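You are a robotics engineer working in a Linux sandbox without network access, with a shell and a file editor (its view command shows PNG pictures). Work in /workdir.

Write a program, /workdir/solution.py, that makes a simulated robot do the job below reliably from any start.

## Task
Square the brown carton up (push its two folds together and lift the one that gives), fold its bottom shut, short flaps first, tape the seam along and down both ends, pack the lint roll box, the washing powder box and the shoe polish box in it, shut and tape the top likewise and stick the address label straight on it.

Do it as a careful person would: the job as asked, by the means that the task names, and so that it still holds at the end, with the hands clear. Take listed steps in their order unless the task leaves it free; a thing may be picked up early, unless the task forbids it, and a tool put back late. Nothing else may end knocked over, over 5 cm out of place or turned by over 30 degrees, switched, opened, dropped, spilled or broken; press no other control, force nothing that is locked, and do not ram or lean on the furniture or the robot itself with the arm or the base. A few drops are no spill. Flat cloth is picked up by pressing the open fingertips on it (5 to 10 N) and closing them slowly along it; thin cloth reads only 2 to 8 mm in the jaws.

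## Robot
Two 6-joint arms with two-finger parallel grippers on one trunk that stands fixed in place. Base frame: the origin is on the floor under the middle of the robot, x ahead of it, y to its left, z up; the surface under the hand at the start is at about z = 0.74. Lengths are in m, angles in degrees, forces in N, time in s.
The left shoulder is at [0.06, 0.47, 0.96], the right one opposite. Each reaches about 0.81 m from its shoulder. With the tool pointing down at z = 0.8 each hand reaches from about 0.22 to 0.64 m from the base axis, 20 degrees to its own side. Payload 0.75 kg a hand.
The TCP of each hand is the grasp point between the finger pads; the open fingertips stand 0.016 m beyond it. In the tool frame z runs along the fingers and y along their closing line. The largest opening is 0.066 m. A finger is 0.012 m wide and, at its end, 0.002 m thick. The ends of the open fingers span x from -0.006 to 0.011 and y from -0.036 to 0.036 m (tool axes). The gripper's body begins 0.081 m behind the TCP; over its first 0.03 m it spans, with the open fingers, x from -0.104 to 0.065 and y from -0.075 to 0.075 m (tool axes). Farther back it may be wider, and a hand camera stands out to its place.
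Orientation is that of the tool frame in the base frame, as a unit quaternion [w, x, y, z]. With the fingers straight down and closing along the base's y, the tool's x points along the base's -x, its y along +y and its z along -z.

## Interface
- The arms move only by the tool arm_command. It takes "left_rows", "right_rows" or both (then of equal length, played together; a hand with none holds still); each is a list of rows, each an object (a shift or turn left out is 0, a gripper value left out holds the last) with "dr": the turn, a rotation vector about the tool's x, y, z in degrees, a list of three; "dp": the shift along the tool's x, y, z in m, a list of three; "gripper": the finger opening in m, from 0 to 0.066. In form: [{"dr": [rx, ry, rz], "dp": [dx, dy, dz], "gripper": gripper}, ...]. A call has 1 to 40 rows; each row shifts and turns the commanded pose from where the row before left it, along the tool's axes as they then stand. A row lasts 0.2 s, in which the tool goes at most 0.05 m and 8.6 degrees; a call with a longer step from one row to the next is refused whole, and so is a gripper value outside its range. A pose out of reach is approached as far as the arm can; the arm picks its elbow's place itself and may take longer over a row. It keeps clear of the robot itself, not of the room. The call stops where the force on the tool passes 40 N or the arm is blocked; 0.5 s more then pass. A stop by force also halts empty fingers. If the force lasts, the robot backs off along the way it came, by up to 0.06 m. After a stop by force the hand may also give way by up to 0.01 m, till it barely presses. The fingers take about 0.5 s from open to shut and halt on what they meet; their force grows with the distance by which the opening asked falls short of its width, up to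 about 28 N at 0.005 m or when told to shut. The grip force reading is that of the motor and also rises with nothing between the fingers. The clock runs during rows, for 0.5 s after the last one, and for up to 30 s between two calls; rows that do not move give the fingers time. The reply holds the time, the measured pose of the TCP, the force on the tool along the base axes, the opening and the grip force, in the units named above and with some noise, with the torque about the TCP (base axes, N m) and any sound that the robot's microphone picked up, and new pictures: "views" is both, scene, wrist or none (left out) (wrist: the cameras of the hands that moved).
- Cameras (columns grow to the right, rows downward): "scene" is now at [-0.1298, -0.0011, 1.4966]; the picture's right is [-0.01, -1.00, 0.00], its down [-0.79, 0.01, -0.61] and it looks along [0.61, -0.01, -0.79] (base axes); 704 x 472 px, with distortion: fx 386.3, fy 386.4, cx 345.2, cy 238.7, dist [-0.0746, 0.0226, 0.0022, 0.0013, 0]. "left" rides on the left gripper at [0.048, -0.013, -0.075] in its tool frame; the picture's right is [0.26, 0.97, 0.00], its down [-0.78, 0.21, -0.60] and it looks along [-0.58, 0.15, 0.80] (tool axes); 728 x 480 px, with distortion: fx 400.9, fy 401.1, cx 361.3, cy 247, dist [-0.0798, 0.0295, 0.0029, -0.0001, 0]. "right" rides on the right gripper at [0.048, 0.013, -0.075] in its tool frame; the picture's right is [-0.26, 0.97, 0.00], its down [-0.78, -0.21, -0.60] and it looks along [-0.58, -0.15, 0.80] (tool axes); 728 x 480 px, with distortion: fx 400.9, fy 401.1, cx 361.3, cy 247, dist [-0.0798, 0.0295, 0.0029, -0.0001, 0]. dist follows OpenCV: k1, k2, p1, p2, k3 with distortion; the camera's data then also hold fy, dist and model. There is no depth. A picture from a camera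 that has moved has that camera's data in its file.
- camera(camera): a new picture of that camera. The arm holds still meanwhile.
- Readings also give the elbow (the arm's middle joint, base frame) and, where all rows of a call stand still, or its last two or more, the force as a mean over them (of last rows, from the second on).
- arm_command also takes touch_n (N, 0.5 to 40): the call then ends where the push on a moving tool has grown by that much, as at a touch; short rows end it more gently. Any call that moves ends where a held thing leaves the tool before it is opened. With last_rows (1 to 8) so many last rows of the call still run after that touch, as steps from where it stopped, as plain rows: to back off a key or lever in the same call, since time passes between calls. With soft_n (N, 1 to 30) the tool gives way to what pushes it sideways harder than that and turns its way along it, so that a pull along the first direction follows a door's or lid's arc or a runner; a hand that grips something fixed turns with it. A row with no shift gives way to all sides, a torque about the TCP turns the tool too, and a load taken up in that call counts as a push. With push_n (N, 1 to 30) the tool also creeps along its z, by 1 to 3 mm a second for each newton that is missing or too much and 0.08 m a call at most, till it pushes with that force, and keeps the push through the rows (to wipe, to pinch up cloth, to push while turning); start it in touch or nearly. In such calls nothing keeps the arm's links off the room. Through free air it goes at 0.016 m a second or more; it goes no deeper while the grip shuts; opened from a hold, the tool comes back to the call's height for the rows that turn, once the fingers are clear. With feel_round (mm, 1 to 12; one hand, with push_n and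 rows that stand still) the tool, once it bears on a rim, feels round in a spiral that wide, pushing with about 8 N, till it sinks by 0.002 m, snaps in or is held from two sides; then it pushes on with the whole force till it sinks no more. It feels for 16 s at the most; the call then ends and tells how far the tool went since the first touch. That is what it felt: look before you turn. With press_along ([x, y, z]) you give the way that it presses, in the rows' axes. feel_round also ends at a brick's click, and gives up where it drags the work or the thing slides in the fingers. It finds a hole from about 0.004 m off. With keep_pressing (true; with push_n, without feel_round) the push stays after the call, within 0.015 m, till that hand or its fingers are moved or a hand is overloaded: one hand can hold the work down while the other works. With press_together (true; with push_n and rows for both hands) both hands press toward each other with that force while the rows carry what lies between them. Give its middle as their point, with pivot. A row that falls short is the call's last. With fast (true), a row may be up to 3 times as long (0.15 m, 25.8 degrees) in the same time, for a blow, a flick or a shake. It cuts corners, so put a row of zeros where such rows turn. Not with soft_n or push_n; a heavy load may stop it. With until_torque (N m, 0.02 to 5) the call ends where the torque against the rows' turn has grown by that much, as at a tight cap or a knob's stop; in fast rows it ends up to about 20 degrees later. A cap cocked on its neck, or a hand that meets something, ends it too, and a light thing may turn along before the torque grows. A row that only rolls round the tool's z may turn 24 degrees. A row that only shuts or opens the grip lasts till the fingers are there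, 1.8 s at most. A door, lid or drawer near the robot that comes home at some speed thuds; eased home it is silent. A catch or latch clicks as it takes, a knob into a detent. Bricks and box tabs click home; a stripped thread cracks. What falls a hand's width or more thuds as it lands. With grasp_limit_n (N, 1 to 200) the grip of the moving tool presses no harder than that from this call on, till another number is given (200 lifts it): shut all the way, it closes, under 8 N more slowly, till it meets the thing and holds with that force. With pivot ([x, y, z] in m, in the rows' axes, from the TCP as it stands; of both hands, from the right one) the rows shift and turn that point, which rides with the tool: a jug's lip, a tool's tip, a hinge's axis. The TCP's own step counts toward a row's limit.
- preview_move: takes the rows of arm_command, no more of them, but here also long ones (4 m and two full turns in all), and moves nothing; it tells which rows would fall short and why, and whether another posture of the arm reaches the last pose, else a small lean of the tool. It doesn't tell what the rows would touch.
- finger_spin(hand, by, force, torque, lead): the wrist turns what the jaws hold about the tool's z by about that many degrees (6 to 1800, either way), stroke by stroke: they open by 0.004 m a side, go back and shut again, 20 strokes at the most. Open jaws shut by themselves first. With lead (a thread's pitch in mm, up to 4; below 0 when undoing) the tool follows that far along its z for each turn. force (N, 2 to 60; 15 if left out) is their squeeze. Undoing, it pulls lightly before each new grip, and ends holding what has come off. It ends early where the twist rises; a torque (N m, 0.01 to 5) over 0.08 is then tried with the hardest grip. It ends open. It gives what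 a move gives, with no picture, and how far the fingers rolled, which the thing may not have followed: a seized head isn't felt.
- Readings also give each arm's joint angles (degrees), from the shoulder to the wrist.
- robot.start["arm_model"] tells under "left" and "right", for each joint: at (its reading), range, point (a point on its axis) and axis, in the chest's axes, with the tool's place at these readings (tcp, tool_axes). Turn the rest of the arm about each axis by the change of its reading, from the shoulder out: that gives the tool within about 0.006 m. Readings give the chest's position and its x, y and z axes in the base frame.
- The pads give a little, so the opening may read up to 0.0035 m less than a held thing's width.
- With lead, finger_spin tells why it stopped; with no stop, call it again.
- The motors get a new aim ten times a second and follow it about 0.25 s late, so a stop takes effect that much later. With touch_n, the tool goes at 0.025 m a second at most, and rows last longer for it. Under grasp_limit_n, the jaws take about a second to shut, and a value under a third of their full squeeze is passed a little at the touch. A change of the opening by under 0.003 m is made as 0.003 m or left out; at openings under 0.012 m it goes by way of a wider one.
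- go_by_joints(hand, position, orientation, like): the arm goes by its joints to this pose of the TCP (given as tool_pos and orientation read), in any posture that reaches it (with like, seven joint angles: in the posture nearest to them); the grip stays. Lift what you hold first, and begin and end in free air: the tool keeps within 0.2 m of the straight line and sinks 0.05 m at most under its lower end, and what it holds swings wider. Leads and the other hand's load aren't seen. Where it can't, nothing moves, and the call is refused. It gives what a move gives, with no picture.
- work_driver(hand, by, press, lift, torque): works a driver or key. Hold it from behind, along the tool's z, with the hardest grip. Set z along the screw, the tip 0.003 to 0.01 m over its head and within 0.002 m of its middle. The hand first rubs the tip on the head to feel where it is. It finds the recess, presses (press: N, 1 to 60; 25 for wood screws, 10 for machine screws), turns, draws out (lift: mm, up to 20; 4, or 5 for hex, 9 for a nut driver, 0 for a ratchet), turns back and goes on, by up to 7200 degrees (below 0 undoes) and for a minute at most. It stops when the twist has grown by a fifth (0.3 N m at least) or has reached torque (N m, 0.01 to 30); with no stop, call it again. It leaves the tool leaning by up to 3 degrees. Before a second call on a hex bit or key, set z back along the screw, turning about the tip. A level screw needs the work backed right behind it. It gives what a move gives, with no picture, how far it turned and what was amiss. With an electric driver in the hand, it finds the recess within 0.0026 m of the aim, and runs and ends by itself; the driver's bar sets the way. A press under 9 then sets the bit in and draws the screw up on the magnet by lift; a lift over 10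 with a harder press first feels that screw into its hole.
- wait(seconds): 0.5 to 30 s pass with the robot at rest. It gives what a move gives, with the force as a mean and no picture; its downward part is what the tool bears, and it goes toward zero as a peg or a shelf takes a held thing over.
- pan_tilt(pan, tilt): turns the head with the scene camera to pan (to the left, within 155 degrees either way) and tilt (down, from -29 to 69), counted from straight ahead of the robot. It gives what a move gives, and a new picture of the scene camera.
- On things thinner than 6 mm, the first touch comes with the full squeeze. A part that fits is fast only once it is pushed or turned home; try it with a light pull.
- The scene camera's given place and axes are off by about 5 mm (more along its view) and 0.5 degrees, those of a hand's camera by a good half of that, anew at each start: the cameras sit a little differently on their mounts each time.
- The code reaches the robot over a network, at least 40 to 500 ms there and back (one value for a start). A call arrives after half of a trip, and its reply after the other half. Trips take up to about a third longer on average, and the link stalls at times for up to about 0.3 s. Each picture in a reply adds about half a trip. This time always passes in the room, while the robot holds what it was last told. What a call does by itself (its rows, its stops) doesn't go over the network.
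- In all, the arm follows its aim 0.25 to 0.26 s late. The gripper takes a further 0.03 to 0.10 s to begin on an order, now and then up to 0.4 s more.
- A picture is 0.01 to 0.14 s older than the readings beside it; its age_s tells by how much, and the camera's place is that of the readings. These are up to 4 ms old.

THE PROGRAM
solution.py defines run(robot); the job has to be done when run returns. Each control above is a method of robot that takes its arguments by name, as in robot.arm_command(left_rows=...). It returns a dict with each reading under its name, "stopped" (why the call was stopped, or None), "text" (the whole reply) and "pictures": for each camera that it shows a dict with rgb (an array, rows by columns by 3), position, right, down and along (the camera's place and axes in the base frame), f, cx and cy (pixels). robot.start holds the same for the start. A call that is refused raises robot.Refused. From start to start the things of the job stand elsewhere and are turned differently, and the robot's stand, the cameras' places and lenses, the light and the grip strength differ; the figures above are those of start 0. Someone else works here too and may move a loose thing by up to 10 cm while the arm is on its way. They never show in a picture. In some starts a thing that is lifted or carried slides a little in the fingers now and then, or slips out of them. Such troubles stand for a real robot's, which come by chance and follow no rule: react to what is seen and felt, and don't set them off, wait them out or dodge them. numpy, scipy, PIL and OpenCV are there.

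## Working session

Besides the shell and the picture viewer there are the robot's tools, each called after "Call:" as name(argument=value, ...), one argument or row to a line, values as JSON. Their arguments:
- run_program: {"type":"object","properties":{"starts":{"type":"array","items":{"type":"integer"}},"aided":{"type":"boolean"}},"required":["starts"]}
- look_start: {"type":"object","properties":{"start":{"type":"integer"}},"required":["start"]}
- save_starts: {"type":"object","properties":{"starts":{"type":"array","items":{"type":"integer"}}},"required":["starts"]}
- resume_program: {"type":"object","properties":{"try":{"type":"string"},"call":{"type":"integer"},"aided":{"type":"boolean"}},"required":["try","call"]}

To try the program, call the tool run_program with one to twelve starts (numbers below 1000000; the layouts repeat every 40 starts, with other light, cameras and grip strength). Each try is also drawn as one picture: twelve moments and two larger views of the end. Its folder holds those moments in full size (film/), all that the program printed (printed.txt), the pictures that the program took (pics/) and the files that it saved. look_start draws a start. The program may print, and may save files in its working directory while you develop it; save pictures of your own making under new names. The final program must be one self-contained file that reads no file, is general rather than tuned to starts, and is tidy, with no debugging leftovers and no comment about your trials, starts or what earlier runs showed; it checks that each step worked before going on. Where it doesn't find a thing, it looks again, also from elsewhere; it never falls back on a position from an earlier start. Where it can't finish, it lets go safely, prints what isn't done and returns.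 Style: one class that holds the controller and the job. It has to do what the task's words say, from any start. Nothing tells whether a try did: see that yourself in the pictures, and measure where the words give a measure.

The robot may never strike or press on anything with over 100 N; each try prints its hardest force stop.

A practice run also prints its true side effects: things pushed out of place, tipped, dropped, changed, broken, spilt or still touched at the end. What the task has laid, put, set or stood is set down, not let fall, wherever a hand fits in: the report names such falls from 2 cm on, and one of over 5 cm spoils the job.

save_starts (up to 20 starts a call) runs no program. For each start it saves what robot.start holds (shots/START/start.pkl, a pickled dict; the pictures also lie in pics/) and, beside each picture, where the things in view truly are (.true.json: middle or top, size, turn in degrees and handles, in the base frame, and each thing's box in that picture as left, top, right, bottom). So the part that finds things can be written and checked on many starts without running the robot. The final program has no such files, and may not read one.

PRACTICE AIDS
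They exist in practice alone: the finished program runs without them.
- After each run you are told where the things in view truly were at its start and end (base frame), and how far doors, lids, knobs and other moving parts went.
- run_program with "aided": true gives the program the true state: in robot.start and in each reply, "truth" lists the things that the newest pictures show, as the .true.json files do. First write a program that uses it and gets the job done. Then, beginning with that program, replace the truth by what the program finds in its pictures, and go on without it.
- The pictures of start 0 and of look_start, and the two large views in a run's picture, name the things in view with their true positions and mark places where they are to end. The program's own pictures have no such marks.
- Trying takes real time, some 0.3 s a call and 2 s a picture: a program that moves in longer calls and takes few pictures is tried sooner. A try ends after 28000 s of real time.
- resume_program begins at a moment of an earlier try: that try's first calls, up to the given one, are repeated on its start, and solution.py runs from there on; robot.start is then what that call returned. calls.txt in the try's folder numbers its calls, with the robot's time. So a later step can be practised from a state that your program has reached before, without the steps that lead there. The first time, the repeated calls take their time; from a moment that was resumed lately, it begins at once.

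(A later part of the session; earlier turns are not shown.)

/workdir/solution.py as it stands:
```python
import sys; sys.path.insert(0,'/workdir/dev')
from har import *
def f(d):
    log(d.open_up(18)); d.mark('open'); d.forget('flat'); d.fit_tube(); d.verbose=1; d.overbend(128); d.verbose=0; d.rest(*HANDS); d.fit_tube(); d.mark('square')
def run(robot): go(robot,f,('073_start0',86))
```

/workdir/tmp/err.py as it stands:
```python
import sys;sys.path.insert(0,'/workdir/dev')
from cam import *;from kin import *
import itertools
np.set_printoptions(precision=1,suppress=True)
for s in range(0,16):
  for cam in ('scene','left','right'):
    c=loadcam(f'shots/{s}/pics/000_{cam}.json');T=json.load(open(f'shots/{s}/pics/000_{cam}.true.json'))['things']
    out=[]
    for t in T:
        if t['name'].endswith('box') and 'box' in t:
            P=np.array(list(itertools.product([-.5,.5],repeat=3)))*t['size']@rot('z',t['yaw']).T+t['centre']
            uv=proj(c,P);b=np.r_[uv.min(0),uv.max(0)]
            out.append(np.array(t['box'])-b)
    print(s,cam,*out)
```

```bash
cd /workdir; cat src/e_look.py src/f_boxes.py src/g_square.py
```

```text
    # Looking

    def look(self, camera="scene", head=(0, 55)):
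        view = corrected(self.shoot(camera, head if camera == "scene" else None), self.error[camera])
        view["colour"] = log_colour(view["rgb"]) - self.wood[camera]
        return view

    def find_flat(self, view):
        guesses = candidates(view, "card", TABLE + 0.01, FLAT, np.arange(45, 136, 5))
        return best_fit([fit([view], flat_model, guess, (0.02, 0.02, 6), "card") for guess in guesses], 0.12)

    def find_box(self, view, name):
        """A box on the table: its middle and the heading of its long side."""
        (colour, size), fits = GOODS[name], []
        for x, y, _ in candidates(view, colour, TABLE + size[2] / 2, size + 0.01, np.arange(0, 180, 15), 4):
            if clearance([on_table((x, y, 0), (0.01, 0.01, 0.01))], self.blocks_of("gun")) > 0.005:
                rough = [fit([view], box_model(size), (x, y, yaw), (0.012, 0.012, 14), colour, scales=(1, 0.4, 0.15))
                         for yaw in range(0, 180, 20)]
                fits.append(fit([view], box_model(size), best_fit(rough, -1), (0.005, 0.005, 8), colour))
        return best_fit(fits, 0.2)

    def find_label(self, view):
        fits = []
        for guess in candidates(view, "white", TABLE + LABEL_HEIGHT, LABEL, np.arange(-60, 61, 10), 6):
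            place, quality = fit([view], label_model, guess, (0.015, 0.015, 12), "white")
            feeder = np.array([vec(*place[:2], TABLE + LABEL_HEIGHT) + turn(Z, place[2]) @ vec(x, y, 0)
                               for x in (0, 0.03, 0.06) for y in (-0.048, 0.048)])
            if sample(likeness(view, "dark"), project(view, feeder)).mean() > 0.5:
                fits.append((place, quality))
        return best_fit(fits, 0.3)

    def find_gun(self, view):
        hubs = candidates(view, "red", TABLE + 0.053, (0.064, 0.064), [0], 4)
        rough = [fit([view], gun_model, (*(hub - turn(Z, yaw) @ ROLL)[:2], yaw), (0.01, 0.01, 10), "gun", scales=(1, 0.4))
                 for hub in hubs for yaw in range(-45, 61, 15)]
        guess = best_fit(rough, 0.1)
        return None if guess is None else best_fit([fit([view], gun_model, guess, (0.005, 0.005, 4), "gun")], 0.2)

    def blocks_of(self, *names):
        return [box for key, box in self.obstacles.items() if key.startswith(names)]

    def note(self, name, place):
        self.things[name] = place
        self.obstacles.update({f"{name} {k}": box for k, box in enumerate(blocks(name, place))})

    def forget(self, name):
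        self.obstacles = {key: box for key, box in self.obstacles.items() if not key.startswith(name)}

    def views(self):
        """Pictures of the table, from ever more places."""
        yield self.look()
        self.rest(*HANDS)
        for head in ((0, 55), (20, 48), (-20, 48)):
            yield self.look(head=head)
        for hand in HANDS:
            for q in SURVEY[[7, 4, 1]]:
                self.travel(hand, q)
                yield self.look(hand)
            self.rest(hand)

    def locate(self, *names):
        """Finds things on the table afresh."""
        missing = list(names)
        for view in self.views():
            for name in list(missing):
                place = self.find_box(view, name) if name in GOODS else getattr(self, "find_" + name)(view)
                if place is not None and in_sight(view, np.concatenate(MODELS[name][0](place)[0])).mean() > 0.6:
                    self.note(name, place)
                    missing.remove(name)
            if not missing:
                return
        raise Failed("not found: " + ", ".join(missing))

    def refine(self, name, *cameras):
        """Measures a thing from close by; false if it is no longer where it was."""
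        model, colour, least = MODELS[name]
        place, quality = fit([self.look(camera) for camera in cameras], model, self.things[name], (0.012, 0.012, 10), colour)
        log("refine", name, place, place - self.things[name], quality)
        if quality > least:
            self.note(name, place)
        return quality > least

    # Sliding and carrying things

    def plan_slide(self, name, goal):
        """A hand and its waypoints that slide a thing to a goal with two fingertips pressed on its top."""
        start, top = self.things[name], TABLE + SHAPES[name][0][0][2]
        force = -Z * (4 if name in GOODS else 8)
        for leans, way, hand in itertools.product(((0, 0), (20, 20), (40, 10), (40, 40), (55, 20)), (90, -90), HANDS):
            ends = [(vec(*place[:2], top) + 0.008 * heading(place[2] + way), turn(Z, place[2] + way) @ turn(Y, -lean) @ DOWN)
                    for place, lean in zip((start, goal), leans)]
            path = [shifted(at(*ends[0]), 0.04 * Z), at(*ends[0], force=force), at(*ends[1], force=force),
                    shifted(at(*ends[1]), 0.04 * Z)]
            if self.workable(hand, path, opening=0.05, ignore=[name]):
                return hand, path
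        return None

    def slide(self, name, goal):
        plan = self.plan_slide(name, goal)
        if plan is None:
            raise Failed(f"the {name} is out of reach")
        hand, (above, first, last, clear) = plan
        before = self.things[name]
        self.approach(hand, plan[1], 0.05 if name in GOODS else OPEN)
        if self.refine(name, hand, "scene") and np.linalg.norm(self.things[name][:2] - before[:2]) < 0.008:
            self.settle(hand)
            self.go(hand, shifted(first, NONE), first, step=0.01, hold=1)
            self.go(hand, last, step=0.006, angle=2, hold=1)
            self.settle(hand, but=[Z], within=0.004)
            self.go(hand, shifted(last, NONE), clear, step=0.01)
        self.rest(hand)
        self.locate(name)

    def holding(self, place, grip, lift=0.0):
        """The waypoint at which a hand with this grip has its box at a place."""
        axes = turn(Z, place[2])
        return at(vec(*place[:2], TABLE + lift) + axes @ grip[0], axes @ grip[1], NONE)

    def box_grips(self, name, place, leans=(10, 25, -10, 40, -25, 55, -40)):
        """The hands and tool poses (in the box's axes) that can take a box where it lies."""
        size, grips = GOODS[name][1], []
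        for lean, way in itertools.product(leans, (0, 180)):
            back = np.clip(lean / 45, -1, 1) * 0.015 * (abs(lean) > 20)
            grip = turn(Z, way) @ vec(-back, 0, size[2] - 0.008), turn(Z, way) @ turn(Y, -lean) @ DOWN
            grips += [(hand, grip) for hand in sorted(HANDS, key=lambda hand: SIDE[hand] * place[1]) if self.workable(
                hand, [self.holding(place, grip, 0.06), self.holding(place, grip)], 0.001, opening=OPEN, ignore=[name])]
        return grips

    def plan_carry(self, name, choices, ignore=()):
        """The first of the choices of hand, grip and goal that works, with the least height at which the box gets there."""
        start, size = self.things[name], GOODS[name][1]
        others = [box for key, box in self.obstacles.items() if not key.startswith(name)]
        for hand, grip, goal in choices:
            goal = vec(*goal[:2], start[2] + wrap(goal[2] - start[2]))
            way = [on_table(place, size) for place in np.linspace(start, goal, 12)]
            lift = 0.015 + max([0] + [box[0][2] + box[2][2] + 0.005 - TABLE for box in others if clearance(way, [box]) < 0.01])
            path = [self.holding(place, grip, z) for place, z in
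                    ((start, 0.06), (start, 0), (start, lift), (goal, lift), (goal, 0), (goal, max(lift, 0.06)))]
            if self.trace(hand, path[-2:]) and self.workable(hand, path, 0.001, opening=OPEN, ignore=[name, *ignore]):
                return hand, grip, goal, lift, path
        return None

    def parking(self, name, zones, reach=0.7):
        """Choices that bring a box to a free place outside the zones, the nearest first."""
        start, size = self.things[name], GOODS[name][1]
        grips = self.box_grips(name, start)
        others = self.blocks_of(*(set(SHAPES) - {name}), "carton")
        spots = [vec(x, y) for x in np.arange(0.29, 0.63, 0.015) for y in np.arange(-0.36, 0.33, 0.02)]
        for spot in sorted(spots, key=lambda spot: np.linalg.norm(spot - start[:2])):
            for hand in HANDS:
                outward = spot - shoulder(hand)[:2]
                yaw = start[2] + wrap(0.5 * azimuth(outward) - start[2], 180)
                box = [on_table((*spot, yaw), size)]
                if np.linalg.norm(outward) < reach and clearance(box, zones) > 0.012 and clearance(box, others) > 0.032:
                    yield from ((hand, grip, (*spot, yaw)) for owner, grip in grips if owner == hand)

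    def nearer_place(self, name):
        """Where a box that no hand can grip may be slid, so that one can."""
        start, size = self.things[name], GOODS[name][1]
        others = self.blocks_of(*(set(SHAPES) - {name}), "carton")
        least = min(0.012, clearance(self.blocks_of(name), others) - 0.002)
        for distance, way, twist in itertools.product((0.04, 0.07, 0.1, 0.14), range(90, 271, 15), (0, 25, -25)):
            change = distance * heading(way) + twist * Z
            if (clearance([on_table(start + change * share, size) for share in np.linspace(0.2, 1, 5)], others) > least
                    and all(self.box_grips(name, start + change * share) for share in (1, 0.7))
                    and self.plan_slide(name, start + change)):
                return start + change
        return None

    def take_box(self, name, hand, grip, path):
        """Grips a box and lifts it a little; false if it is no longer there."""
        size = GOODS[name][1]
        self.approach(hand, path, OPEN)
        if not self.refine(name, hand):
            return False
        low = self.holding(self.things[name], grip)
        self.go(hand, shifted(low, 0.04 * Z))
        self.settle(hand, within=0.0015)
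        if self.go(hand, low, step=0.01):
            self.settle(hand)
            self.set_grip(hand, 0, 10)
        if abs(self.width(hand) - size[1] + 0.001) > 0.005:
            self.let_go(hand)
            return False
        self.forget(name)
        body = rod(vec(size[1] - size[0], 0, size[2]) / 2, vec(size[0] - size[1], 0, size[2]) / 2, size[1] / 2, 3)
        self.held[hand], self.payload[hand] = placed(body, (-grip[1].T @ grip[0], grip[1].T)), (1.0, NONE)
        return True

    def let_go(self, hand, opening=OPEN, away=0.06 * Z):
        self.held[hand], self.payload[hand] = np.zeros((0, 4)), (0.0, NONE)
        self.set_grip(hand, opening)
        self.shift(hand, away)

    def move_box(self, name, zones, reach=0.7):
        """Sets a box down outside the zones, or first slides it to where it can be gripped."""
        plan = self.plan_carry(name, self.parking(name, zones, reach))
        if plan is None:
            goal = self.nearer_place(name)
            if goal is None:
                raise Failed(f"the {name} can't be moved")
            return self.slide(name, goal)
        hand, grip, goal, lift, path = plan
        if self.take_box(name, hand, grip, path):
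            if self.go(hand, shifted(self.aim[hand], lift * Z), path[3], shifted(path[4], 0.01 * Z), step=0.015, angle=5):
                self.go(hand, path[4], step=0.005)
            self.let_go(hand)
            self.note(name, goal)
        self.rest(hand)
        self.locate(name)

    def clear(self, zones):
        """Takes the boxes out of the zones."""
        for _ in range(8):
            in_the_way = [name for name in GOODS if name in self.things and clearance(self.blocks_of(name), zones) < 0.002]
            if not in_the_way:
                return
            self.move_box(min(in_the_way, key=lambda name: self.things[name][1]), zones)
        raise Failed("the boxes can't be cleared away")

    # Squaring the carton up

    def shutting_place(self):
        room = [clearance(self.blocks_of("gun", "label"), [on_table(place, (2 * LONG, 2 * SHORT, 0.1)),
                                                           on_table(place, (0.36, 0.07, 0.1))]) for place in SHUTTING]
        return SHUTTING[np.minimum(room, 0.035).argmax()]

    def at_folds(self, place, gap=0.0, lift=0.0, angle=0.0, push=0.0):
        """Waypoints with a fingertip at each fold of the carton, which opens by an angle round its flat place."""
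        along, fold = heading(place[2]), 0.15 * (Z * sin(angle) + heading(place[2]) * (1 - cos(angle)))
        middle = vec(*place[:2], TABLE + lift) - along * 0.085 * (angle / 90)**2
        thrust = push * unit(FLAT[0] * along - fold)
        return {hand: at(middle - SIDE[hand] * along * (FLAT[0] / 2 + gap) + rise,
                         frame(SIDE[hand] * along * sin(lean) - Z * cos(lean), y=along), FOLD_TIP[hand], SIDE[hand] * thrust)
                for hand, lean, rise in (("left", 10 + 0.35 * angle, (0.002 + 0.0001 * angle) * Z), ("right", 6, fold + 0.008 * Z))}

    def squaring_zones(self, place):
        """The parts of the table that are needed to bring the flat carton to a place, square it there and stand it up."""
        shutting = self.shutting_place()
        return ([blocks("flat", via)[0] for via in np.linspace(self.things["flat"], place, 5)[1:]]
                + [on_table(place, (0.45, 0.06, 0.1)), on_table((place + shutting) / 2, (0.24, 0.2, 0.1))])

    def squaring_place(self):
        """The place to square the carton at: clear of the gun and the feeder, and of as many boxes as can be."""
        start, fixed, choices = self.things["flat"], self.blocks_of("gun", "label"), []
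        least = min(0.008, clearance(fixed, blocks("flat", start)))
        grid = itertools.product(np.arange(0.34, 0.43, 0.02), np.arange(-0.18, 0.03, 0.015), range(78, 126, 6))
        for place in [start, *np.array(list(grid))]:
            zones = self.squaring_zones(place)
            if place[0] > 0.335 and footprint(zones[3])[:, 0].min() > 0.19 and clearance(fixed, zones[3:]) > 0:
                in_the_way = sum(clearance(self.blocks_of(name), zones) < 0.002 for name in GOODS)
                choices.append((in_the_way + max(0, 2 - clearance(fixed, zones[3:]) / 0.01) + abs(place[2] - 100) / 100
                                + max(0, least - clearance(fixed, zones)) / 0.003 + abs(place[1] + 0.08) * 3
                                + 0.4 * (place is not start), tuple(place)))
        for _, place in sorted(choices):
            stages = [self.at_folds(place, 0.012, 0.012, angle) for angle in (0, 45, 90)]
            if all(self.workable(hand, [stage[hand] for stage in stages], ignore=["flat", *GOODS], opening=FOLD_OPENING[hand])
                   for hand in HANDS):
                return vec(*place)
        raise Failed("there is no room to square the carton")

    def make_room(self):
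        """Clears the boxes away and slides the flat carton to where it can be squared."""
        for _ in range(5):
            place, shutting = self.squaring_place(), self.shutting_place()
            self.clear(self.squaring_zones(place) + [on_table(shutting, (0.26, 0.19, 0.1)), on_table(shutting, (0.38, 0.08, 0.1))])
            if np.all(np.abs(place - self.things["flat"]) < (0.008, 0.008, 3)):
                return
            self.slide("flat", place)
        raise Failed("the flat carton doesn't get to a free place")

    def open_up(self, push):
        """Pushes the folds together and lifts the right one; false if the carton stays flat.

        Only a push on the upper layer opens it, so the right hand's inner finger rests on top as a depth gauge."""
        before = self.things["flat"]
        for hand in HANDS:
            self.approach(hand, [self.at_folds(before, 0.01, lift, angle)[hand] for lift, angle in ((0.07, 0), (0.01, 0), (0.01, 90))],
                          FOLD_OPENING[hand])
        if not self.refine("flat", "scene", *HANDS) or np.linalg.norm(self.things["flat"][:2] - before[:2]) > 0.012:
            return False
        place = self.things["flat"]
        self.move({hand: [low] for hand, low in self.at_folds(place, 0.008, 0.01).items()})
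        self.settle(*HANDS, within=0.0015)
        self.move({hand: [loaded(low, -2 * Z)] for hand, low in self.at_folds(place, 0.008, -0.004).items()}, step=0.005, hold=2)
        lifts = {hand: self.pose(hand)[0][2] - low[0][2] for hand, low in self.at_folds(place).items()}
        lifts["left"] += 0.002
        log("lifts", lifts)

        def fold(stages, down=0.0, step=0.005):
            self.move({hand: [loaded(self.at_folds(place, 0, lifts[hand], *stage)[hand], -down * Z * (hand == "right"))
                              for stage in stages] for hand in HANDS}, step=step, hold=1)

        fold([(0, 3)], 2)
        fold([(0, push)], 2)
        fold([(6, push), (12, push), (20, 12), (30, 7)])
        view, tube = self.look(), place + heading(place[2]) * 0.066
        opened, flat = (fit([view], tube_model, (*tube, angle), (0.01, 0.01, 3, 3), "card")[1] for angle in (31, 4))
        span = np.linalg.norm(self.point("left", FOLD_TIP["left"]) - self.point("right", FOLD_TIP["right"]))
        log("span", span, opened, flat); self.say()
        if opened < flat:
            fold([(2, 6)])
            self.move({hand: [self.at_folds(place, 0.012, lift)[hand] for lift in (0.005, 0.08)] for hand in HANDS})
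            return False
        fold([(angle, 4) for angle in range(40, 91, 10)], step=0.008)
        self.things["tube"] = vec(*(place - heading(place[2]) * 0.01), 90)
        return True

    def fit_tube(self):
        self.things["tube"], quality = fit([self.look()], tube_model, self.things["tube"], (0.02, 0.02, 8, 15), "card")
        log("tube", self.things["tube"], quality); self.say()
        if quality < 0.12:
            raise Failed("the opened carton is lost from sight")
        self.obstacles["carton"] = on_table(self.things["tube"], (0.24, 0.25, 0.157))
        return self.things["tube"]

    def overbend(self, angle):
        """Presses on the opened carton and carries its top past square and back, so that the creases stay square."""
        tube = self.things["tube"]
        along, tip = heading(tube[2]), FOLD_TIP["right"] * (1, -1, 1)
        axes = frame(along * sin(6) - Z * cos(6), y=along)

        def top(lean, force):
            return at(vec(*tube[:2], TABLE + 0.005) - along * 0.081 + 0.152 * (Z * sin(lean) - along * cos(lean)), axes, tip, force)

        self.go("right", top(tube[3], -2 * Z), top(tube[3], -15 * Z), step=0.006, angle=3)
        self.go("left", shifted(self.aim["left"], 0.01 * along + 0.01 * Z), shifted(self.aim["left"], 0.03 * along + 0.1 * Z),
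                shifted(self.aim["left"], 0.14 * along + 0.16 * Z))
        self.peek()
        self.go("right", *(top(lean, along - 13 * Z) for lean in np.linspace(tube[3], angle, 6)), step=0.008, hold=1)
        self.peek()
        self.go("right", *(top(lean, -10 * Z) for lean in np.linspace(angle, 95, 5)), step=0.008)
        self.peek()
        self.go("right", top(95, NONE), shifted(top(95, NONE), 0.05 * Z), step=0.01)
```

View /workdir/start0/pics/000_scene.png

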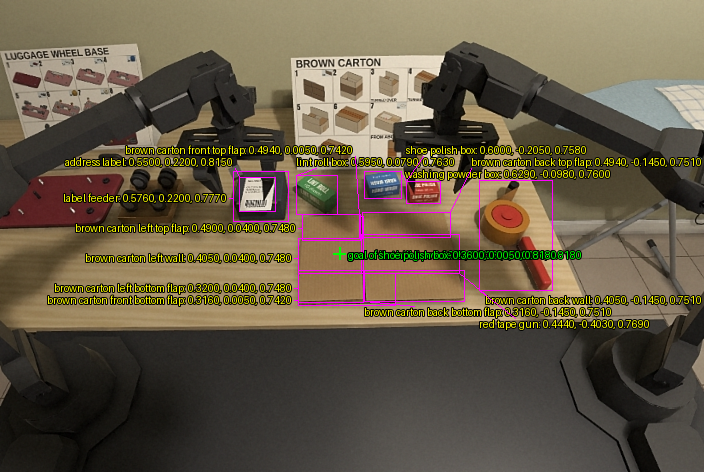

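```bash
cd /workdir; ls runs | tail -8; ls runs/076_start0; cat dev/logs.sh; cat dev/kept.py; cat dev/lay2.py; cat dev/plan40.py; cat tmp/g.py; ls tmp
```

```text
071_start8
072_start0
072_start8
073_start0
073_start17
074_start0
075_start0
076_start0
calls.txt
film
film.png
kept.pkl
lags.pkl
log.txt
marks.pkl
pics
printed.txt
solution.py
#!/bin/bash
# logs of the latest run: logs.sh [tail] [width]
cd /workdir; N=$(ls runs | sed 's/_.*//' | sort -n | tail -1); for r in runs/${N}_*; do echo "--- $r"; tail -${1:-40} $r/log.txt | cut -c1-${2:-220}; done
import sys,pickle; sys.path.insert(0,'/workdir/dev')
from job import *
import job
np.set_printoptions(precision=3,suppress=True,linewidth=200)
def load(run):
    K=pickle.load(open(f'/workdir/runs/{run}/kept.pkl','rb'))
    return [(n,{**v,'rgb':cv2.imdecode(v['rgb'],1)},t,e,pickle.loads(s)) for n,v,t,e,s in K]
def topview(v,z,c=(.45,0),ext=(.3,.55),res=.001):
    P=np.stack(np.meshgrid(c[0]-np.arange(-ext[0],ext[0],res),c[1]-np.arange(-ext[1],ext[1],res),[z],indexing='ij'),-1)[:,:,0]
    u=project(v,P).astype(np.float32); return cv2.remap(v['rgb'],u[...,0],u[...,1],cv2.INTER_CUBIC)
import json
from err import pnp
def startview(n,true=True):
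    s=pickle.load(open(f'/workdir/shots/{n}/start.pkl','rb')); p=s['pictures']['scene']; T=json.load(open(f'/workdir/shots/{n}/pics/000_scene.true.json'))['things']
    v={**p,'camera':'scene','place':np.array(p['position']),'axes':frame(np.array(p['along']),x=np.array(p['right']))}
    if true:
        r=pnp({k:x for k,x in p.items() if k!='rgb'},[t for t in T if t['name'].endswith(('box','label','block'))],704,472)
        if r: v['axes']=from_vector(r[0][:3])@v['axes']; v['place']=v['place']+r[0][3:]/1000
    class R: start=s
    k=Packer(R); v['arms']=[k.spheres(h,k.joints(h)) for h in HANDS]
    return v,{t['name']:t for t in T}
def draw(v,edges,col=(0,255,255),crop=True,zoom=2,faces=(),pad=25):
    u=project(v,edges); H,W=v['rgb'].shape[:2]
    x0,y0=np.maximum(u.min((0,1))-pad,0).astype(int); x1,y1=np.minimum(u.max((0,1))+pad,(W,H)).astype(int)
    im=cv2.resize(v['rgb'][y0:y1,x0:x1],None,fx=zoom,fy=zoom,interpolation=cv2.INTER_CUBIC)
    P=np.concatenate([np.linspace(a,b,int(np.linalg.norm(a-b)/.005)+1) for a,b in edges]); P=P[in_sight(v,P,faces)]
    for p in (project(v,P)-(x0,y0)+.5)*zoom-.5: cv2.circle(im,tuple(np.round(p).astype(int).tolist()),1 if zoom>2.5 else 0,col,-1)
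    return im
def sheet(ims,cols,f='/workdir/tmp/m.png',h=None):
    if h: ims=[cv2.resize(i,None,fx=min(h/i.shape[0],1.5*h/i.shape[1]),fy=min(h/i.shape[0],1.5*h/i.shape[1]),interpolation=cv2.INTER_AREA) for i in ims]
    H=max(i.shape[0] for i in ims); W=max(i.shape[1] for i in ims); o=np.zeros((H*-(-len(ims)//cols),W*cols,3),np.uint8)
    for k,i in enumerate(ims): o[k//cols*H:k//cols*H+i.shape[0],k%cols*W:k%cols*W+i.shape[1]]=i
    cv2.imwrite(f,o[...,::-1])
from kept import *
def layout(n):
    T={t['name']:t for t in json.load(open(f'/workdir/shots/{n}/pics/000_scene.true.json'))['things']}
    t=T['brown carton inside']; c=vec(*t['top'][:2],0)+turn(Z,t['yaw'])@vec(.075,.045,0); L={'flat':vec(c[0],c[1],wrap(t['yaw']+180))}
    if 'red tape gun' in T: t=T['red tape gun']; L['gun']=vec(*t['centre'][:2],t['yaw'])
    else: L['gun']=vec(.42,-.5,10)
    for b in list(GOODS)+['address label']: t=T[b]; L[b.replace('address ','')]=vec(*t['centre'][:2],wrap(t['yaw']+90,180))
    return L
S=300
def px(p): return np.round(np.stack([(0.42-p[...,1])*S,(0.75-p[...,0])*S],-1)).astype(np.int32)
def rect(im,p,size,col,off=0,th=-1):
    q=quad(vec(p[0],p[1],0)+heading(p[2])*off,heading(p[2])*size[0]/2,heading(p[2]+90)*size[1]/2)
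    cv2.fillPoly(im,[px(q)],col) if th<0 else cv2.polylines(im,[px(q)],True,col,th)
def plot(L,n):
    im=np.full((int(.6*S),int(1.02*S),3),235,np.uint8); im[-1]=0; im[:,-1]=0
    cv2.line(im,tuple(px(vec(.222,.5))),tuple(px(vec(.222,-.7))),(150,150,150))
    rect(im,L['flat'],FLAT,(200,160,110)); rect(im,L['label'],(.12,.118),(60,60,80),.026); rect(im,L['label'],LABEL,(255,255,255))
    for f in gun_model(L['gun'])[0]: cv2.fillPoly(im,[px(f)],(230,120,0))
    for b,col in zip(GOODS,((0,170,0),(0,80,255),(220,0,0))): rect(im,L[b],GOODS[b][1],col)
    cv2.putText(im,str(n),(3,15),0,.5,(0,0,0)); return im
if __name__=='__main__':
    ims=[]
    for n in range(40):
        L=layout(n); im=plot(L,n); rect(im,(.36,-.08,150),(.227,.157),(0,0,0),th=1); ims.append(im)
    sheet(ims,6)
    A=np.array([[*layout(n)['gun'],*layout(n)['label']] for n in range(40)]); print(A.min(0),A.max(0),np.median(A,0))
from lay2 import *
import time
job.log=print
ims=[]
class R: start=pickle.load(open('/workdir/shots/0/start.pkl','rb'))
COL=dict(zip(GOODS,((0,170,0),(0,80,255),(220,0,0))))
for n in range(40):
    t=time.time(); L=layout(n); k=Packer(R)
    for a,p in L.items(): k.note(a,p)
    im=plot(L,n)
    def mv(b,Zs,reach=.7):
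        r=k.plan_carry(b,k.parking(b,Zs,reach)); g=r[2] if r else k.nearer_place(b)
        if g is None: raise Failed(b+' stuck')
        k.note(b,g); rect(im,g,GOODS[b][1],COL[b],th=2 if r else 1)
    k.move_box=mv
    try:
        p=k.squaring_place(); S_=k.shutting_place(); Zs=k.squaring_zones(p)+[on_table(S_,(.26,.19,.1)),on_table(S_,(.38,.08,.1))]; rect(im,p,FLAT,(0,0,0),th=2); rect(im,S_,(.227,.157),(0,0,0),th=1)
        if not k.plan_slide('flat',p): print(n,'no slide')
        k.clear(Zs)
    except Failed as e: print(n,e)
    if time.time()-t>15: print(n,'t',time.time()-t)
    ims.append(im)
sheet(ims,6)
import sys; sys.path.insert(0,'/workdir/dev')
from kept import *
class R: start=pickle.load(open('/workdir/shots/0/start.pkl','rb'))
k=Packer(R); DOWN=np.diag([-1.,1,-1]); GRIP=vec(-.105,-.02,-.004)
GS=np.r_[[(*(ROLL+.03*heading(a)),.027) for a in range(0,360,45)],[(*(ROLLER+Z*z),.014) for z in (-.018,0,.018)],rod(vec(-.15,-.017,0),vec(.11,-.03,0),.016,8)]
def hold(sig,rev):
    T=turn(Y,sig-90)@DOWN@turn(Z,180*rev)   # tool axes in gun frame
    return -T.T@GRIP,T.T
def wp(p,u,b,H):
    x=-Z*cos(b)+u*sin(b); y=-u*cos(b)-Z*sin(b); G=np.c_[x,y,np.cross(x,y)]
    return at(p,G@H[1].T,H[0]+H[1]@ROLLER)
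def test(cx,cy,az,sig,rev,end=-60):
    H=hold(sig,rev); k.held['right']=placed(GS,H); u=heading(az); out=[]
    for top in (.917,.845):
        c=vec(cx,cy,top); W=[wp(c+u*s+Z*z,u,b,H) for s,z,b in ((-.16,-.05,24),(-.11,-.05,24),(-.115,.012,20),(0,.012,0),(.11,.012,-35),(.128,-.01,end),(.128,-.05,end),(.15,-.05,-30))]
        P=k.trace('right',W)
        if not P: return None
        p=max(P,key=lambda p:k.ease('right',p)); out+= [k.ease('right',p),k.room('right',p[8:],0.02,partner=False).min()]
    return min(out[::2]),min(out[1::2]),p[0].round(),p[-1].round()

for cx,cy in ((.33,-.04),(.36,-.04),(.33,-.08),(.36,-.08),(.39,-.08),(.33,-.12),(.36,-.12),(.39,-.12),(.36,-.16),(.39,-.16)):
  o=[]
  for az in (115,125,135,142):
    o.append(f'|{az}')
    for sig in (20,30,40,50,60):
        r=test(cx,cy,az,sig,1)
        if r: o.append(f's{sig}:{r[0]:.1f}/{r[1]*1000:.0f}')
  print(cx,cy,*o)
print(test(.39,-.12,135,50,1))
a.png
err.py
err0.pkl
fing.py
g.py
lay.png
m.png
m2.png
q.py
stiff.py
```

```bash
cd /workdir; cat runs/076_start0/log.txt | cut -c1-200; ls runs/076_start0/film runs/076_start0/pics; cat runs/076_start0/printed.txt | head -30
```

```text
refine flat [ 0.403 -0.068 89.554] [-0.004  0.002 -2.064] 0.211645006309058
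lifts {'left': np.float64(0.00020648222394425812), 'right': np.float64(-0.0036977104075968104)}
span 0.3571208505377487 0.23580310991830916 0.09505784252810631
#105 T carton:[0.407, -0.003, 0.746] y-90 t2 lw=31
True
== mark 106 open t=172
tube [ 0.411 -0.079 88.048 89.159] 0.26359843407017397
#107 T carton:[0.407, -0.076, 0.752] y-90 t5 lw=94
#108 r [ 0.402 -0.174  0.901] e[ 5 -4 -2] F[-8 -3 20] w0.033 q[38 20 91  5 66 37]
#109 l [0.407 0.176 0.911] e[ 1 -1  1] F[ 5 -2 -2] w0.000 q[ 23  14 109  51  52  -8]
#110 T carton:[0.409, -0.075, 0.742] y-90 t0 lw=87
#111 r [ 0.406 -0.085  0.854] e[ 5  3 12] F[-8 -7  6] w0.032 q[46 36 73  4 68 46]
#112 T carton:[0.411, -0.1, 0.742] y-90 t0 lw=135
#113 r [ 0.404 -0.164  0.888] e[ 4  2 10] F[5 5 3] w0.032 q[39 23 88  5 66 39]
#114 T carton:[0.411, -0.13, 0.742] y-92 t0 lw=112
#115 r [ 0.408 -0.163  0.945] e[0 1 3] F[ 0  1 -4] w0.032 q[39 20 82  4 74 40]
tube [ 0.409 -0.119 88.925 81.443] 0.33572555220019745
#120 T carton:[0.413, -0.122, 0.742] y-91 t0 lw=112
== mark 120 square t=194
runs/076_start0/film:
00_128s.png
01_139s.png
02_147s.png
03_152s.png
04_161s.png
05_168s.png
06_172s.png
07_177s.png
08_182s.png
09_185s.png
10_195s.png
11_195s.png

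runs/076_start0/pics:
107_scene.json
107_scene.png
115_scene.json
115_scene.png
116_left.json
116_left.png
117_right.json
117_right.png
128_scene.json
128_scene.png
130_scene.json
130_scene.png
133_scene.json
133_scene.png
135_scene.json
135_scene.png
137_scene.json
137_scene.png
143_scene.json
143_scene.png
```

View /workdir/runs/076_start0/film.png

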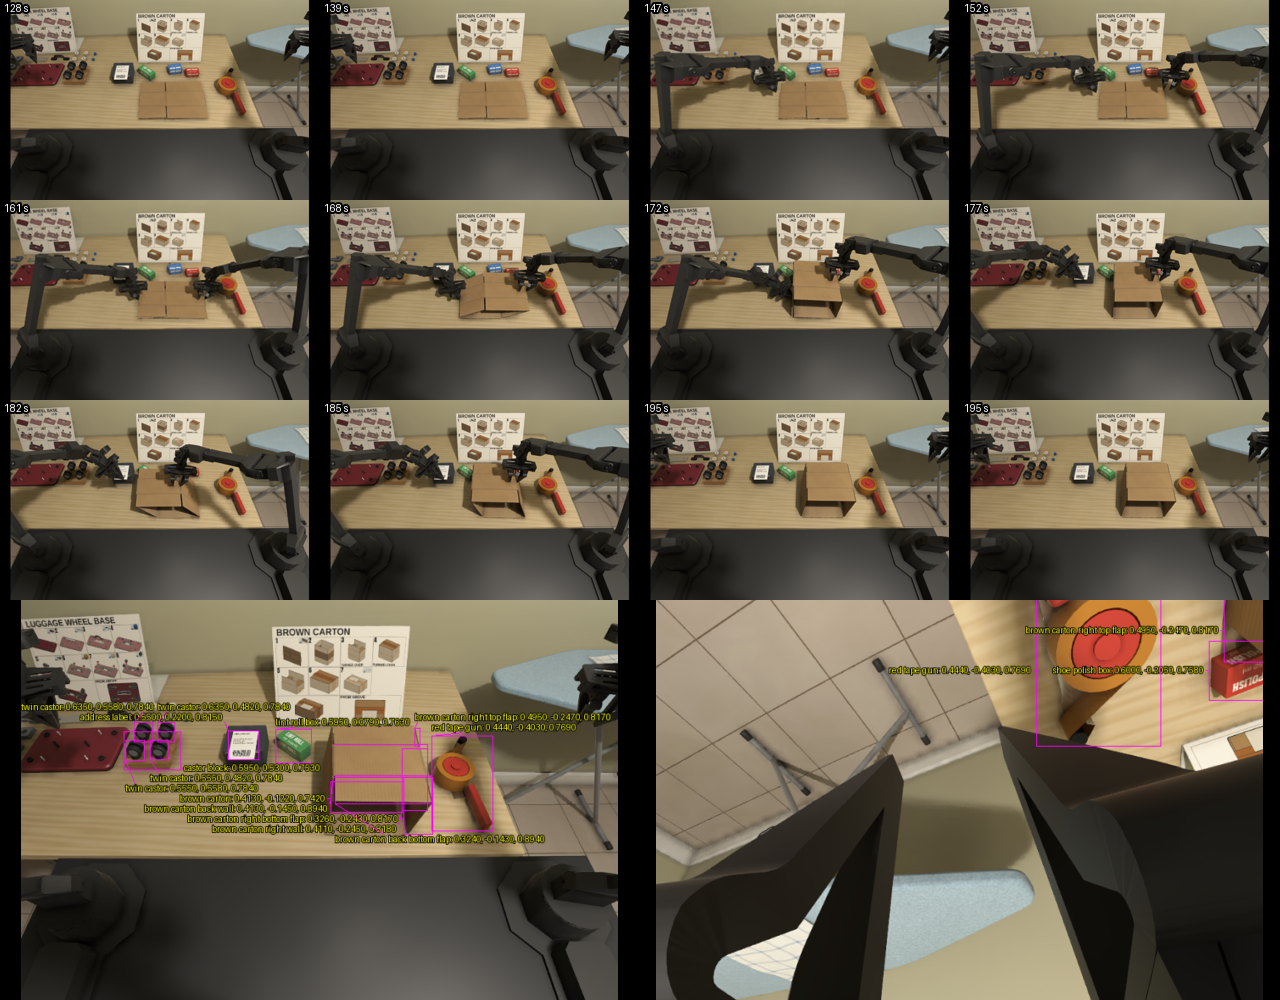

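```bash
cd /workdir; for r in runs/*; do [ -f $r/solution.py ] && echo "$r $(wc -c < $r/solution.py) $(grep -o "resume=([^)]*)\|('0[0-9]*_start[0-9]*',[0-9]*)" $r/solution.py | head -1) $(grep '== mark' $r/log.txt 2>/dev/null | awk '{print $3":"$4}' | tr '\n' ' ')"; done | cut -c6-150
```

```text
003_start0 2255  
004_start0 4277  
005_start0 4398  
006_start0 593  
007_start0 1068  
008_start0 1049  
009_start0 1097  
010_start0 371 ('009_start0',18) 
011_start0 1359  
012_start0 523 ('011_start0',22) 
013_start0 1533  
014_start0 1589  
015_start0 940 ('014_start0',31) 
016_start0 978 ('014_start0',33) 
017_start0 754 ('014_start0',31) 
018_start0 647 ('017_start0',38) 
019_start0 658 ('017_start0',38) 
020_start0 898 ('017_start0',38) 
021_start0 725 ('020_start0',58) 
022_start0 240 ('020_start0',64) 
023_start0 850  
024_start0 949 ('023_start0',7) 
025_start0 955 ('023_start0',7) 
026_start0 919 ('023_start0',7) 
027_start0 773 ('026_start0',14) 
028_start0 825 ('026_start0',14) 
029_start0 983  
030_start0 481 ('020_start0',44) 
031_start0 461 ('030_start0',51) 
032_start0 905 ('031_start0',71) 
033_start0 919 ('031_start0',71) 
034_start0 920 ('031_start0',71) 
035_start0 889 ('034_start0',93) 
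036_start0 674 ('035_start0',97) 
037_start0 1218  
038_start0 1317  
039_start0 901 ('035_start0',97) 
040_start0 1145 ('034_start0',93) 
041_start0 1461 ('034_start0',93) 
042_start0 1636 ('034_start0',93) 
043_start0 1252 ('034_start0',93) 
044_start0 1604 ('034_start0',93) 
045_start0 1385 ('044_start0',131) 
046_start0 446  
047_start0 1415 ('044_start0',101) 
048_start0 1492 ('044_start0',101) 
049_start0 1487 ('048_start0',114) 
050_start0 723 ('048_start0',114) 
051_start0 806 ('048_start0',114) 
052_start0 1057 ('051_start0',128) 
053_start0 1130 ('051_start0',128) 
054_start0 1095 ('053_start0',154) 
055_start0 1186 ('053_start0',154) 
056_start0 760 ('055_start0',184) 
057_start0 559 ('056_start0',187) 
058_start0 699 ('055_start0',184) 
059_start0 696 ('055_start0',184) 
060_start0 571 ('059_start0',196) 
061_start0 546 ('059_start0',196) 
062_start0 472 ('059_start0',188) 
063_start0 915 ('059_start0',196) 
064_start0 690 ('063_start0',205) 
065_start0 866 ('063_start0',201) 
066_start0 797 ('063_start0',201) 
067_start0 644 ('059_start0',185) 
068_start0 618 ('059_start0',188) 
069_start0 604 ('059_start0',188) 
070_start0 395 ('069_start0',198) 
071_start0 1548  
071_start18 1548  
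071_start8 1548  
072_start0 453  85:cal 
072_start8 453  85:cal 
073_start0 390  86:found 86:room 114:open 
073_start17 390  86:found 
074_start0 284 ('073_start0',86) 112:open 
075_start0 1605 ('073_start0',86) 
076_start0 282 ('073_start0',86) 106:open 120:square 
```

```bash
cd /workdir; for n in 034 044 048 051 053; do echo "#### $n"; cat runs/${n}_start0/solution.py | grep -v '^import\|^from'; done
```

```text
#### 034
def run(robot):
    d=Dev(robot,('031_start0',71))
    c=d.truth['brown carton']; M=rot('z',c['yaw']+90); C=np.array(c['centre'])+A(0,0,0.077)
    G=C+M@A(-0.126+0.022,0,0.077)
    def RR(M,e): return M@rot('y',e)@frame(X,x=-Y)
    R=RR(M,35)
    d.jgo('right',G-R[:,2]*0.05-X*0.03,R,gr=0.066)
    d.go(right=(G,R),v=0.015); d.look()
    d.go(gr=0,hold=4); d.look()
    G1=A(0.44,-0.08,0.74+0.252-0.022+0.04)
    for a,e in ((20,50),(40,70),(60,90),(75,105),(90,112)):
        u=a/90; x=G[0]+(G1[0]-G[0])*u**2*0.7
        d.go(right=(A(x,G[1]+(G1[1]-G[1])*u,0.74+0.23*sn(a)+0.155*cs(a)+0.03*u+0.04*u**4),RR(M,e)),v=0.015,w=4); d.look()
    p,R=d.cmd['right']; p[2]=0.74+0.227
    d.go(right=(p,R),v=0.008); d.look()
    d.go(right=(p,RR(M,92)),w=3); d.look()
    d.go(gr=0.04,hold=3); d.rel('right',[0,0,0.08]); d.look()
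    print(d.truth['brown carton'])
#### 044
def run(robot):
    d=Dev(robot,('034_start0',93))
    k=d.truth['back bottom flap']; a=unit(k['axis']); a=a*np.sign(a[1]); up=unit(np.array(k['centre'])-k['pivot'])
    G=np.array(k['pivot'])+up*0.055-a*0.06; R=frame(-up+a*0.4,x=a)
    c,f,a=boxframe(d); T=rot('z',90-np.degrees(np.arctan2(a[1],a[0]))); G2=A(0.34,0,c[2])+T@(G-c)
    P=[(G+up*0.05,R),(G,R),(G2+Z*0.006,T@R),(G2+up*0.06,T@R)]
    begin(d,'right',P,gr=0.05); d.go(right=P[1],v=0.015); d.go(gr=0,hold=4); d.go(right=P[2],v=0.01,w=3); d.go(gr=0.04,hold=3); d.go(right=P[3]); park(d,'right',gr=0); d.look()
    for h in ('left','right'):
        c,f,a=boxframe(d); u=a*SG[h]; H=c-u*0.11
        def Q(th,dz=0):
            e=th*0.5
            return at(H+u*0.075*sn(th)+Z*(0.075*cs(th)+dz),frame(u*cs(e)-Z*sn(e),x=-u*sn(e)-Z*cs(e)),A(0.017,0,-0.012))
        P=[Q(0,0.04),Q(0,-0.012)]+[Q(t,np.interp(t,(0,30),(-0.012,-0.003))) for t in range(10,100,10)]+[Q(60,0.02),Q(50,0.06)]
        begin(d,h,P,**{'g'+h[0]:0})
        for p in P[1:]:
            d.go(**{h:p},v=0.005,quiet=True,views='scene'); d.say(d.r['truth']); print('    ',d.r[h+'_force'],(d.cmd[h][0]-d.pose(h)[0]).round(4))
        park(d,h); d.look()
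    c,f,a=boxframe(d); h='right'; e=41
    R=frame(a*cs(e)-Z*sn(e),x=Z)
    B=lambda z: at(c+a*0.074+f*0.035+Z*z,R,A(-0.006,0,0.016))
    P=[B(0.11),B(0.04),B(0.02),B(0.0),B(-0.008)]
    begin(d,h,P)
    for p in P[1:]:
        d.go(**{h:p},v=0.005,quiet=True,views='scene'); d.say(d.r['truth']); print('    ',d.r[h+'_force'],(d.cmd[h][0]-d.pose(h)[0]).round(4))
#### 048
def run(robot):
    d=Dev(robot,('044_start0',101))
    def step(**k):
        ok=d.go(v=0.006,w=5,quiet=True,views='scene',**k); d.say(d.r['truth']); print('    ',*[(d.r[h+'_force'],((d.cmd[h][0]-d.pose(h)[0])*1000).round()) for h in HANDS])
        if not ok: raise SystemExit
    c,f,a=boxframe(d)
    def RR(h,e,roll=0):
        u=a*SG[h]; return frame(u*cs(e)-Z*sn(e),x=-u*sn(e)-Z*cs(e))@rot('z',roll)
    yi=np.sign(RR('left',0)[:,1]@f)
    def short(h,lat,y):
        u=a*SG[h]; H=c-u*0.11+f*lat
        Q=lambda th,dz: at(H+u*0.075*sn(th)+Z*(0.075*cs(th)+dz),RR(h,th*0.15),A(0.014,y,-0.004))
        return [Q(0,0.04),Q(0,-0.008)]+[Q(t,np.interp(t,(0,30),(-0.008,-0.002))) for t in range(10,80,10)]+[at(H+Z*z,RR(h,e),A(0.021,y,s)) for z,e,s in ((0.012,15,-0.05),(0.0,22,-0.035),(-0.012,32,-0.028))]
    PL=short('left',-0.035,yi*0.038); PR=short('right',0.035,0)
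    u=-a; H=c-u*0.11-f*0.035
    sw=[at(H+Z*(np.interp(r,(0,45,90,110),(0.019,0.018,0.007,0.01))-0.012),RR('left',32,-yi*r),A(0.0025,yi*0.042,-0.028)) for r in range(10,111,10)]
    F=c-u*0.11-f*0.076+Z*0.004
    dn=[at(F+u*0.03+(f*sn(t)+Z*cs(t))*0.058+(Z*sn(t)-f*cs(t))*0.004+Z*z,RR('left',50,-yi*r),A(0.0025,-yi*0.033,0.014)) for t,r,z in ((50,100,0),(65,95,0),(80,90,0),(90,90,-0.015))]
    begin(d,'left',PL+sw+dn,gl=0.066); begin(d,'right',PR,gr=0)
    for l,r in zip(PL[1:],PR[1:]): step(left=l,right=r)
    for l in sw[1::2]+sw[-1:]+dn: step(left=l)
#### 051
def run(robot):
    d=Dev(robot,('048_start0',114))
    c,f,a=boxframe(d)
    p,R=d.cmd['left']; step(d,left=(p+Z*0.03+a*0.02,R)); step(d,left=[(p+Z*0.05+a*0.09,R),(p+Z*0.17+a*0.09+f*0.08,R)],v=0.02)
    c,f,a=boxframe(d); u=-a; H=c-u*0.11+f*0.02
    R=frame(f*sn(12)-Z*cs(12),x=-f); yi=np.sign(R[:,1]@u)
    P=[at(H+u*0.042+Z*0.12,R,A(0.0025,yi*0.033,0.014))]+[at(H+(u*sn(t)+Z*cs(t))*0.05+Z*0.003,R,A(0.0025,yi*0.033,0.014)) for t in (50,75,95,115,135)]
    begin(d,'left',[(P[0][0]+Z*0.04+a*0.06,R)]+P); step(d,left=P[0],v=0.02)
    for l in P[1:]: step(d,left=l)
    step(d,left=at(H+u*0.001-Z*0.04,R,A(0.0025,0,0.014)))
    step(d,gl=0,hold=6,grasp_limit_n=10)
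    step(d,gl=0.066,hold=3)
    step(d,left=P[3]); step(d,left=P[0],v=0.015)
#### 053
def run(robot):
    d=Dev(robot,('051_start0',128))
    def longflap(h,side,t0,s=0.04,y=45):
        c,f,a=boxframe(d); u=a*SG[h]; n=-f*side; K=c-u*(0.11-s)-n*0.076+Z*0.004; g=u*cs(y)+n*sn(y)
        RR=lambda e: frame(g*cs(e)-Z*sn(e),x=-Z)
        Q=lambda t,dz: at(K+(n*sn(t)+Z*cs(t))*0.075+Z*dz,RR(max(t,0)*0.2),A(0.016,0,-0.012))
        return [Q(t0,0.04),Q(t0,-0.01)]+[Q(t,np.interp(t,(10,40),(-0.01,-0.003))) for t in range(t0+10,76,10)]+[at(K+n*r+Z*z,RR(e),A(0.006,0,0.014)) for r,z,e in ((0.066,0.008,25),(0.058,-0.008,35))]
    P=longflap('left',-1,0)
    d.rel('left',(0,0.1,0.04),gl=0,quiet=True)
    begin(d,'left',P)
    for l in P[1:]: step(d,left=l)
    c,f,a=boxframe(d)
    p,R=d.cmd['right']; step(d,right=(p+Z*0.025-a*0.01,R)); step(d,right=(p+Z*0.11-a*0.09,R),v=0.02)
    P=longflap('right',1,-16)
    begin(d,'right',P)
    for r in P[1:]: step(d,right=r)
    d.go(left=(d.cmd['left'][0]+A(0,0.02,0.1),d.cmd['left'][1]),right=(d.cmd['right'][0]+A(0,-0.02,0.1),d.cmd['right'][1]),v=0.01,quiet=True)
    park(d,'left'); park(d,'right'); d.look()
```

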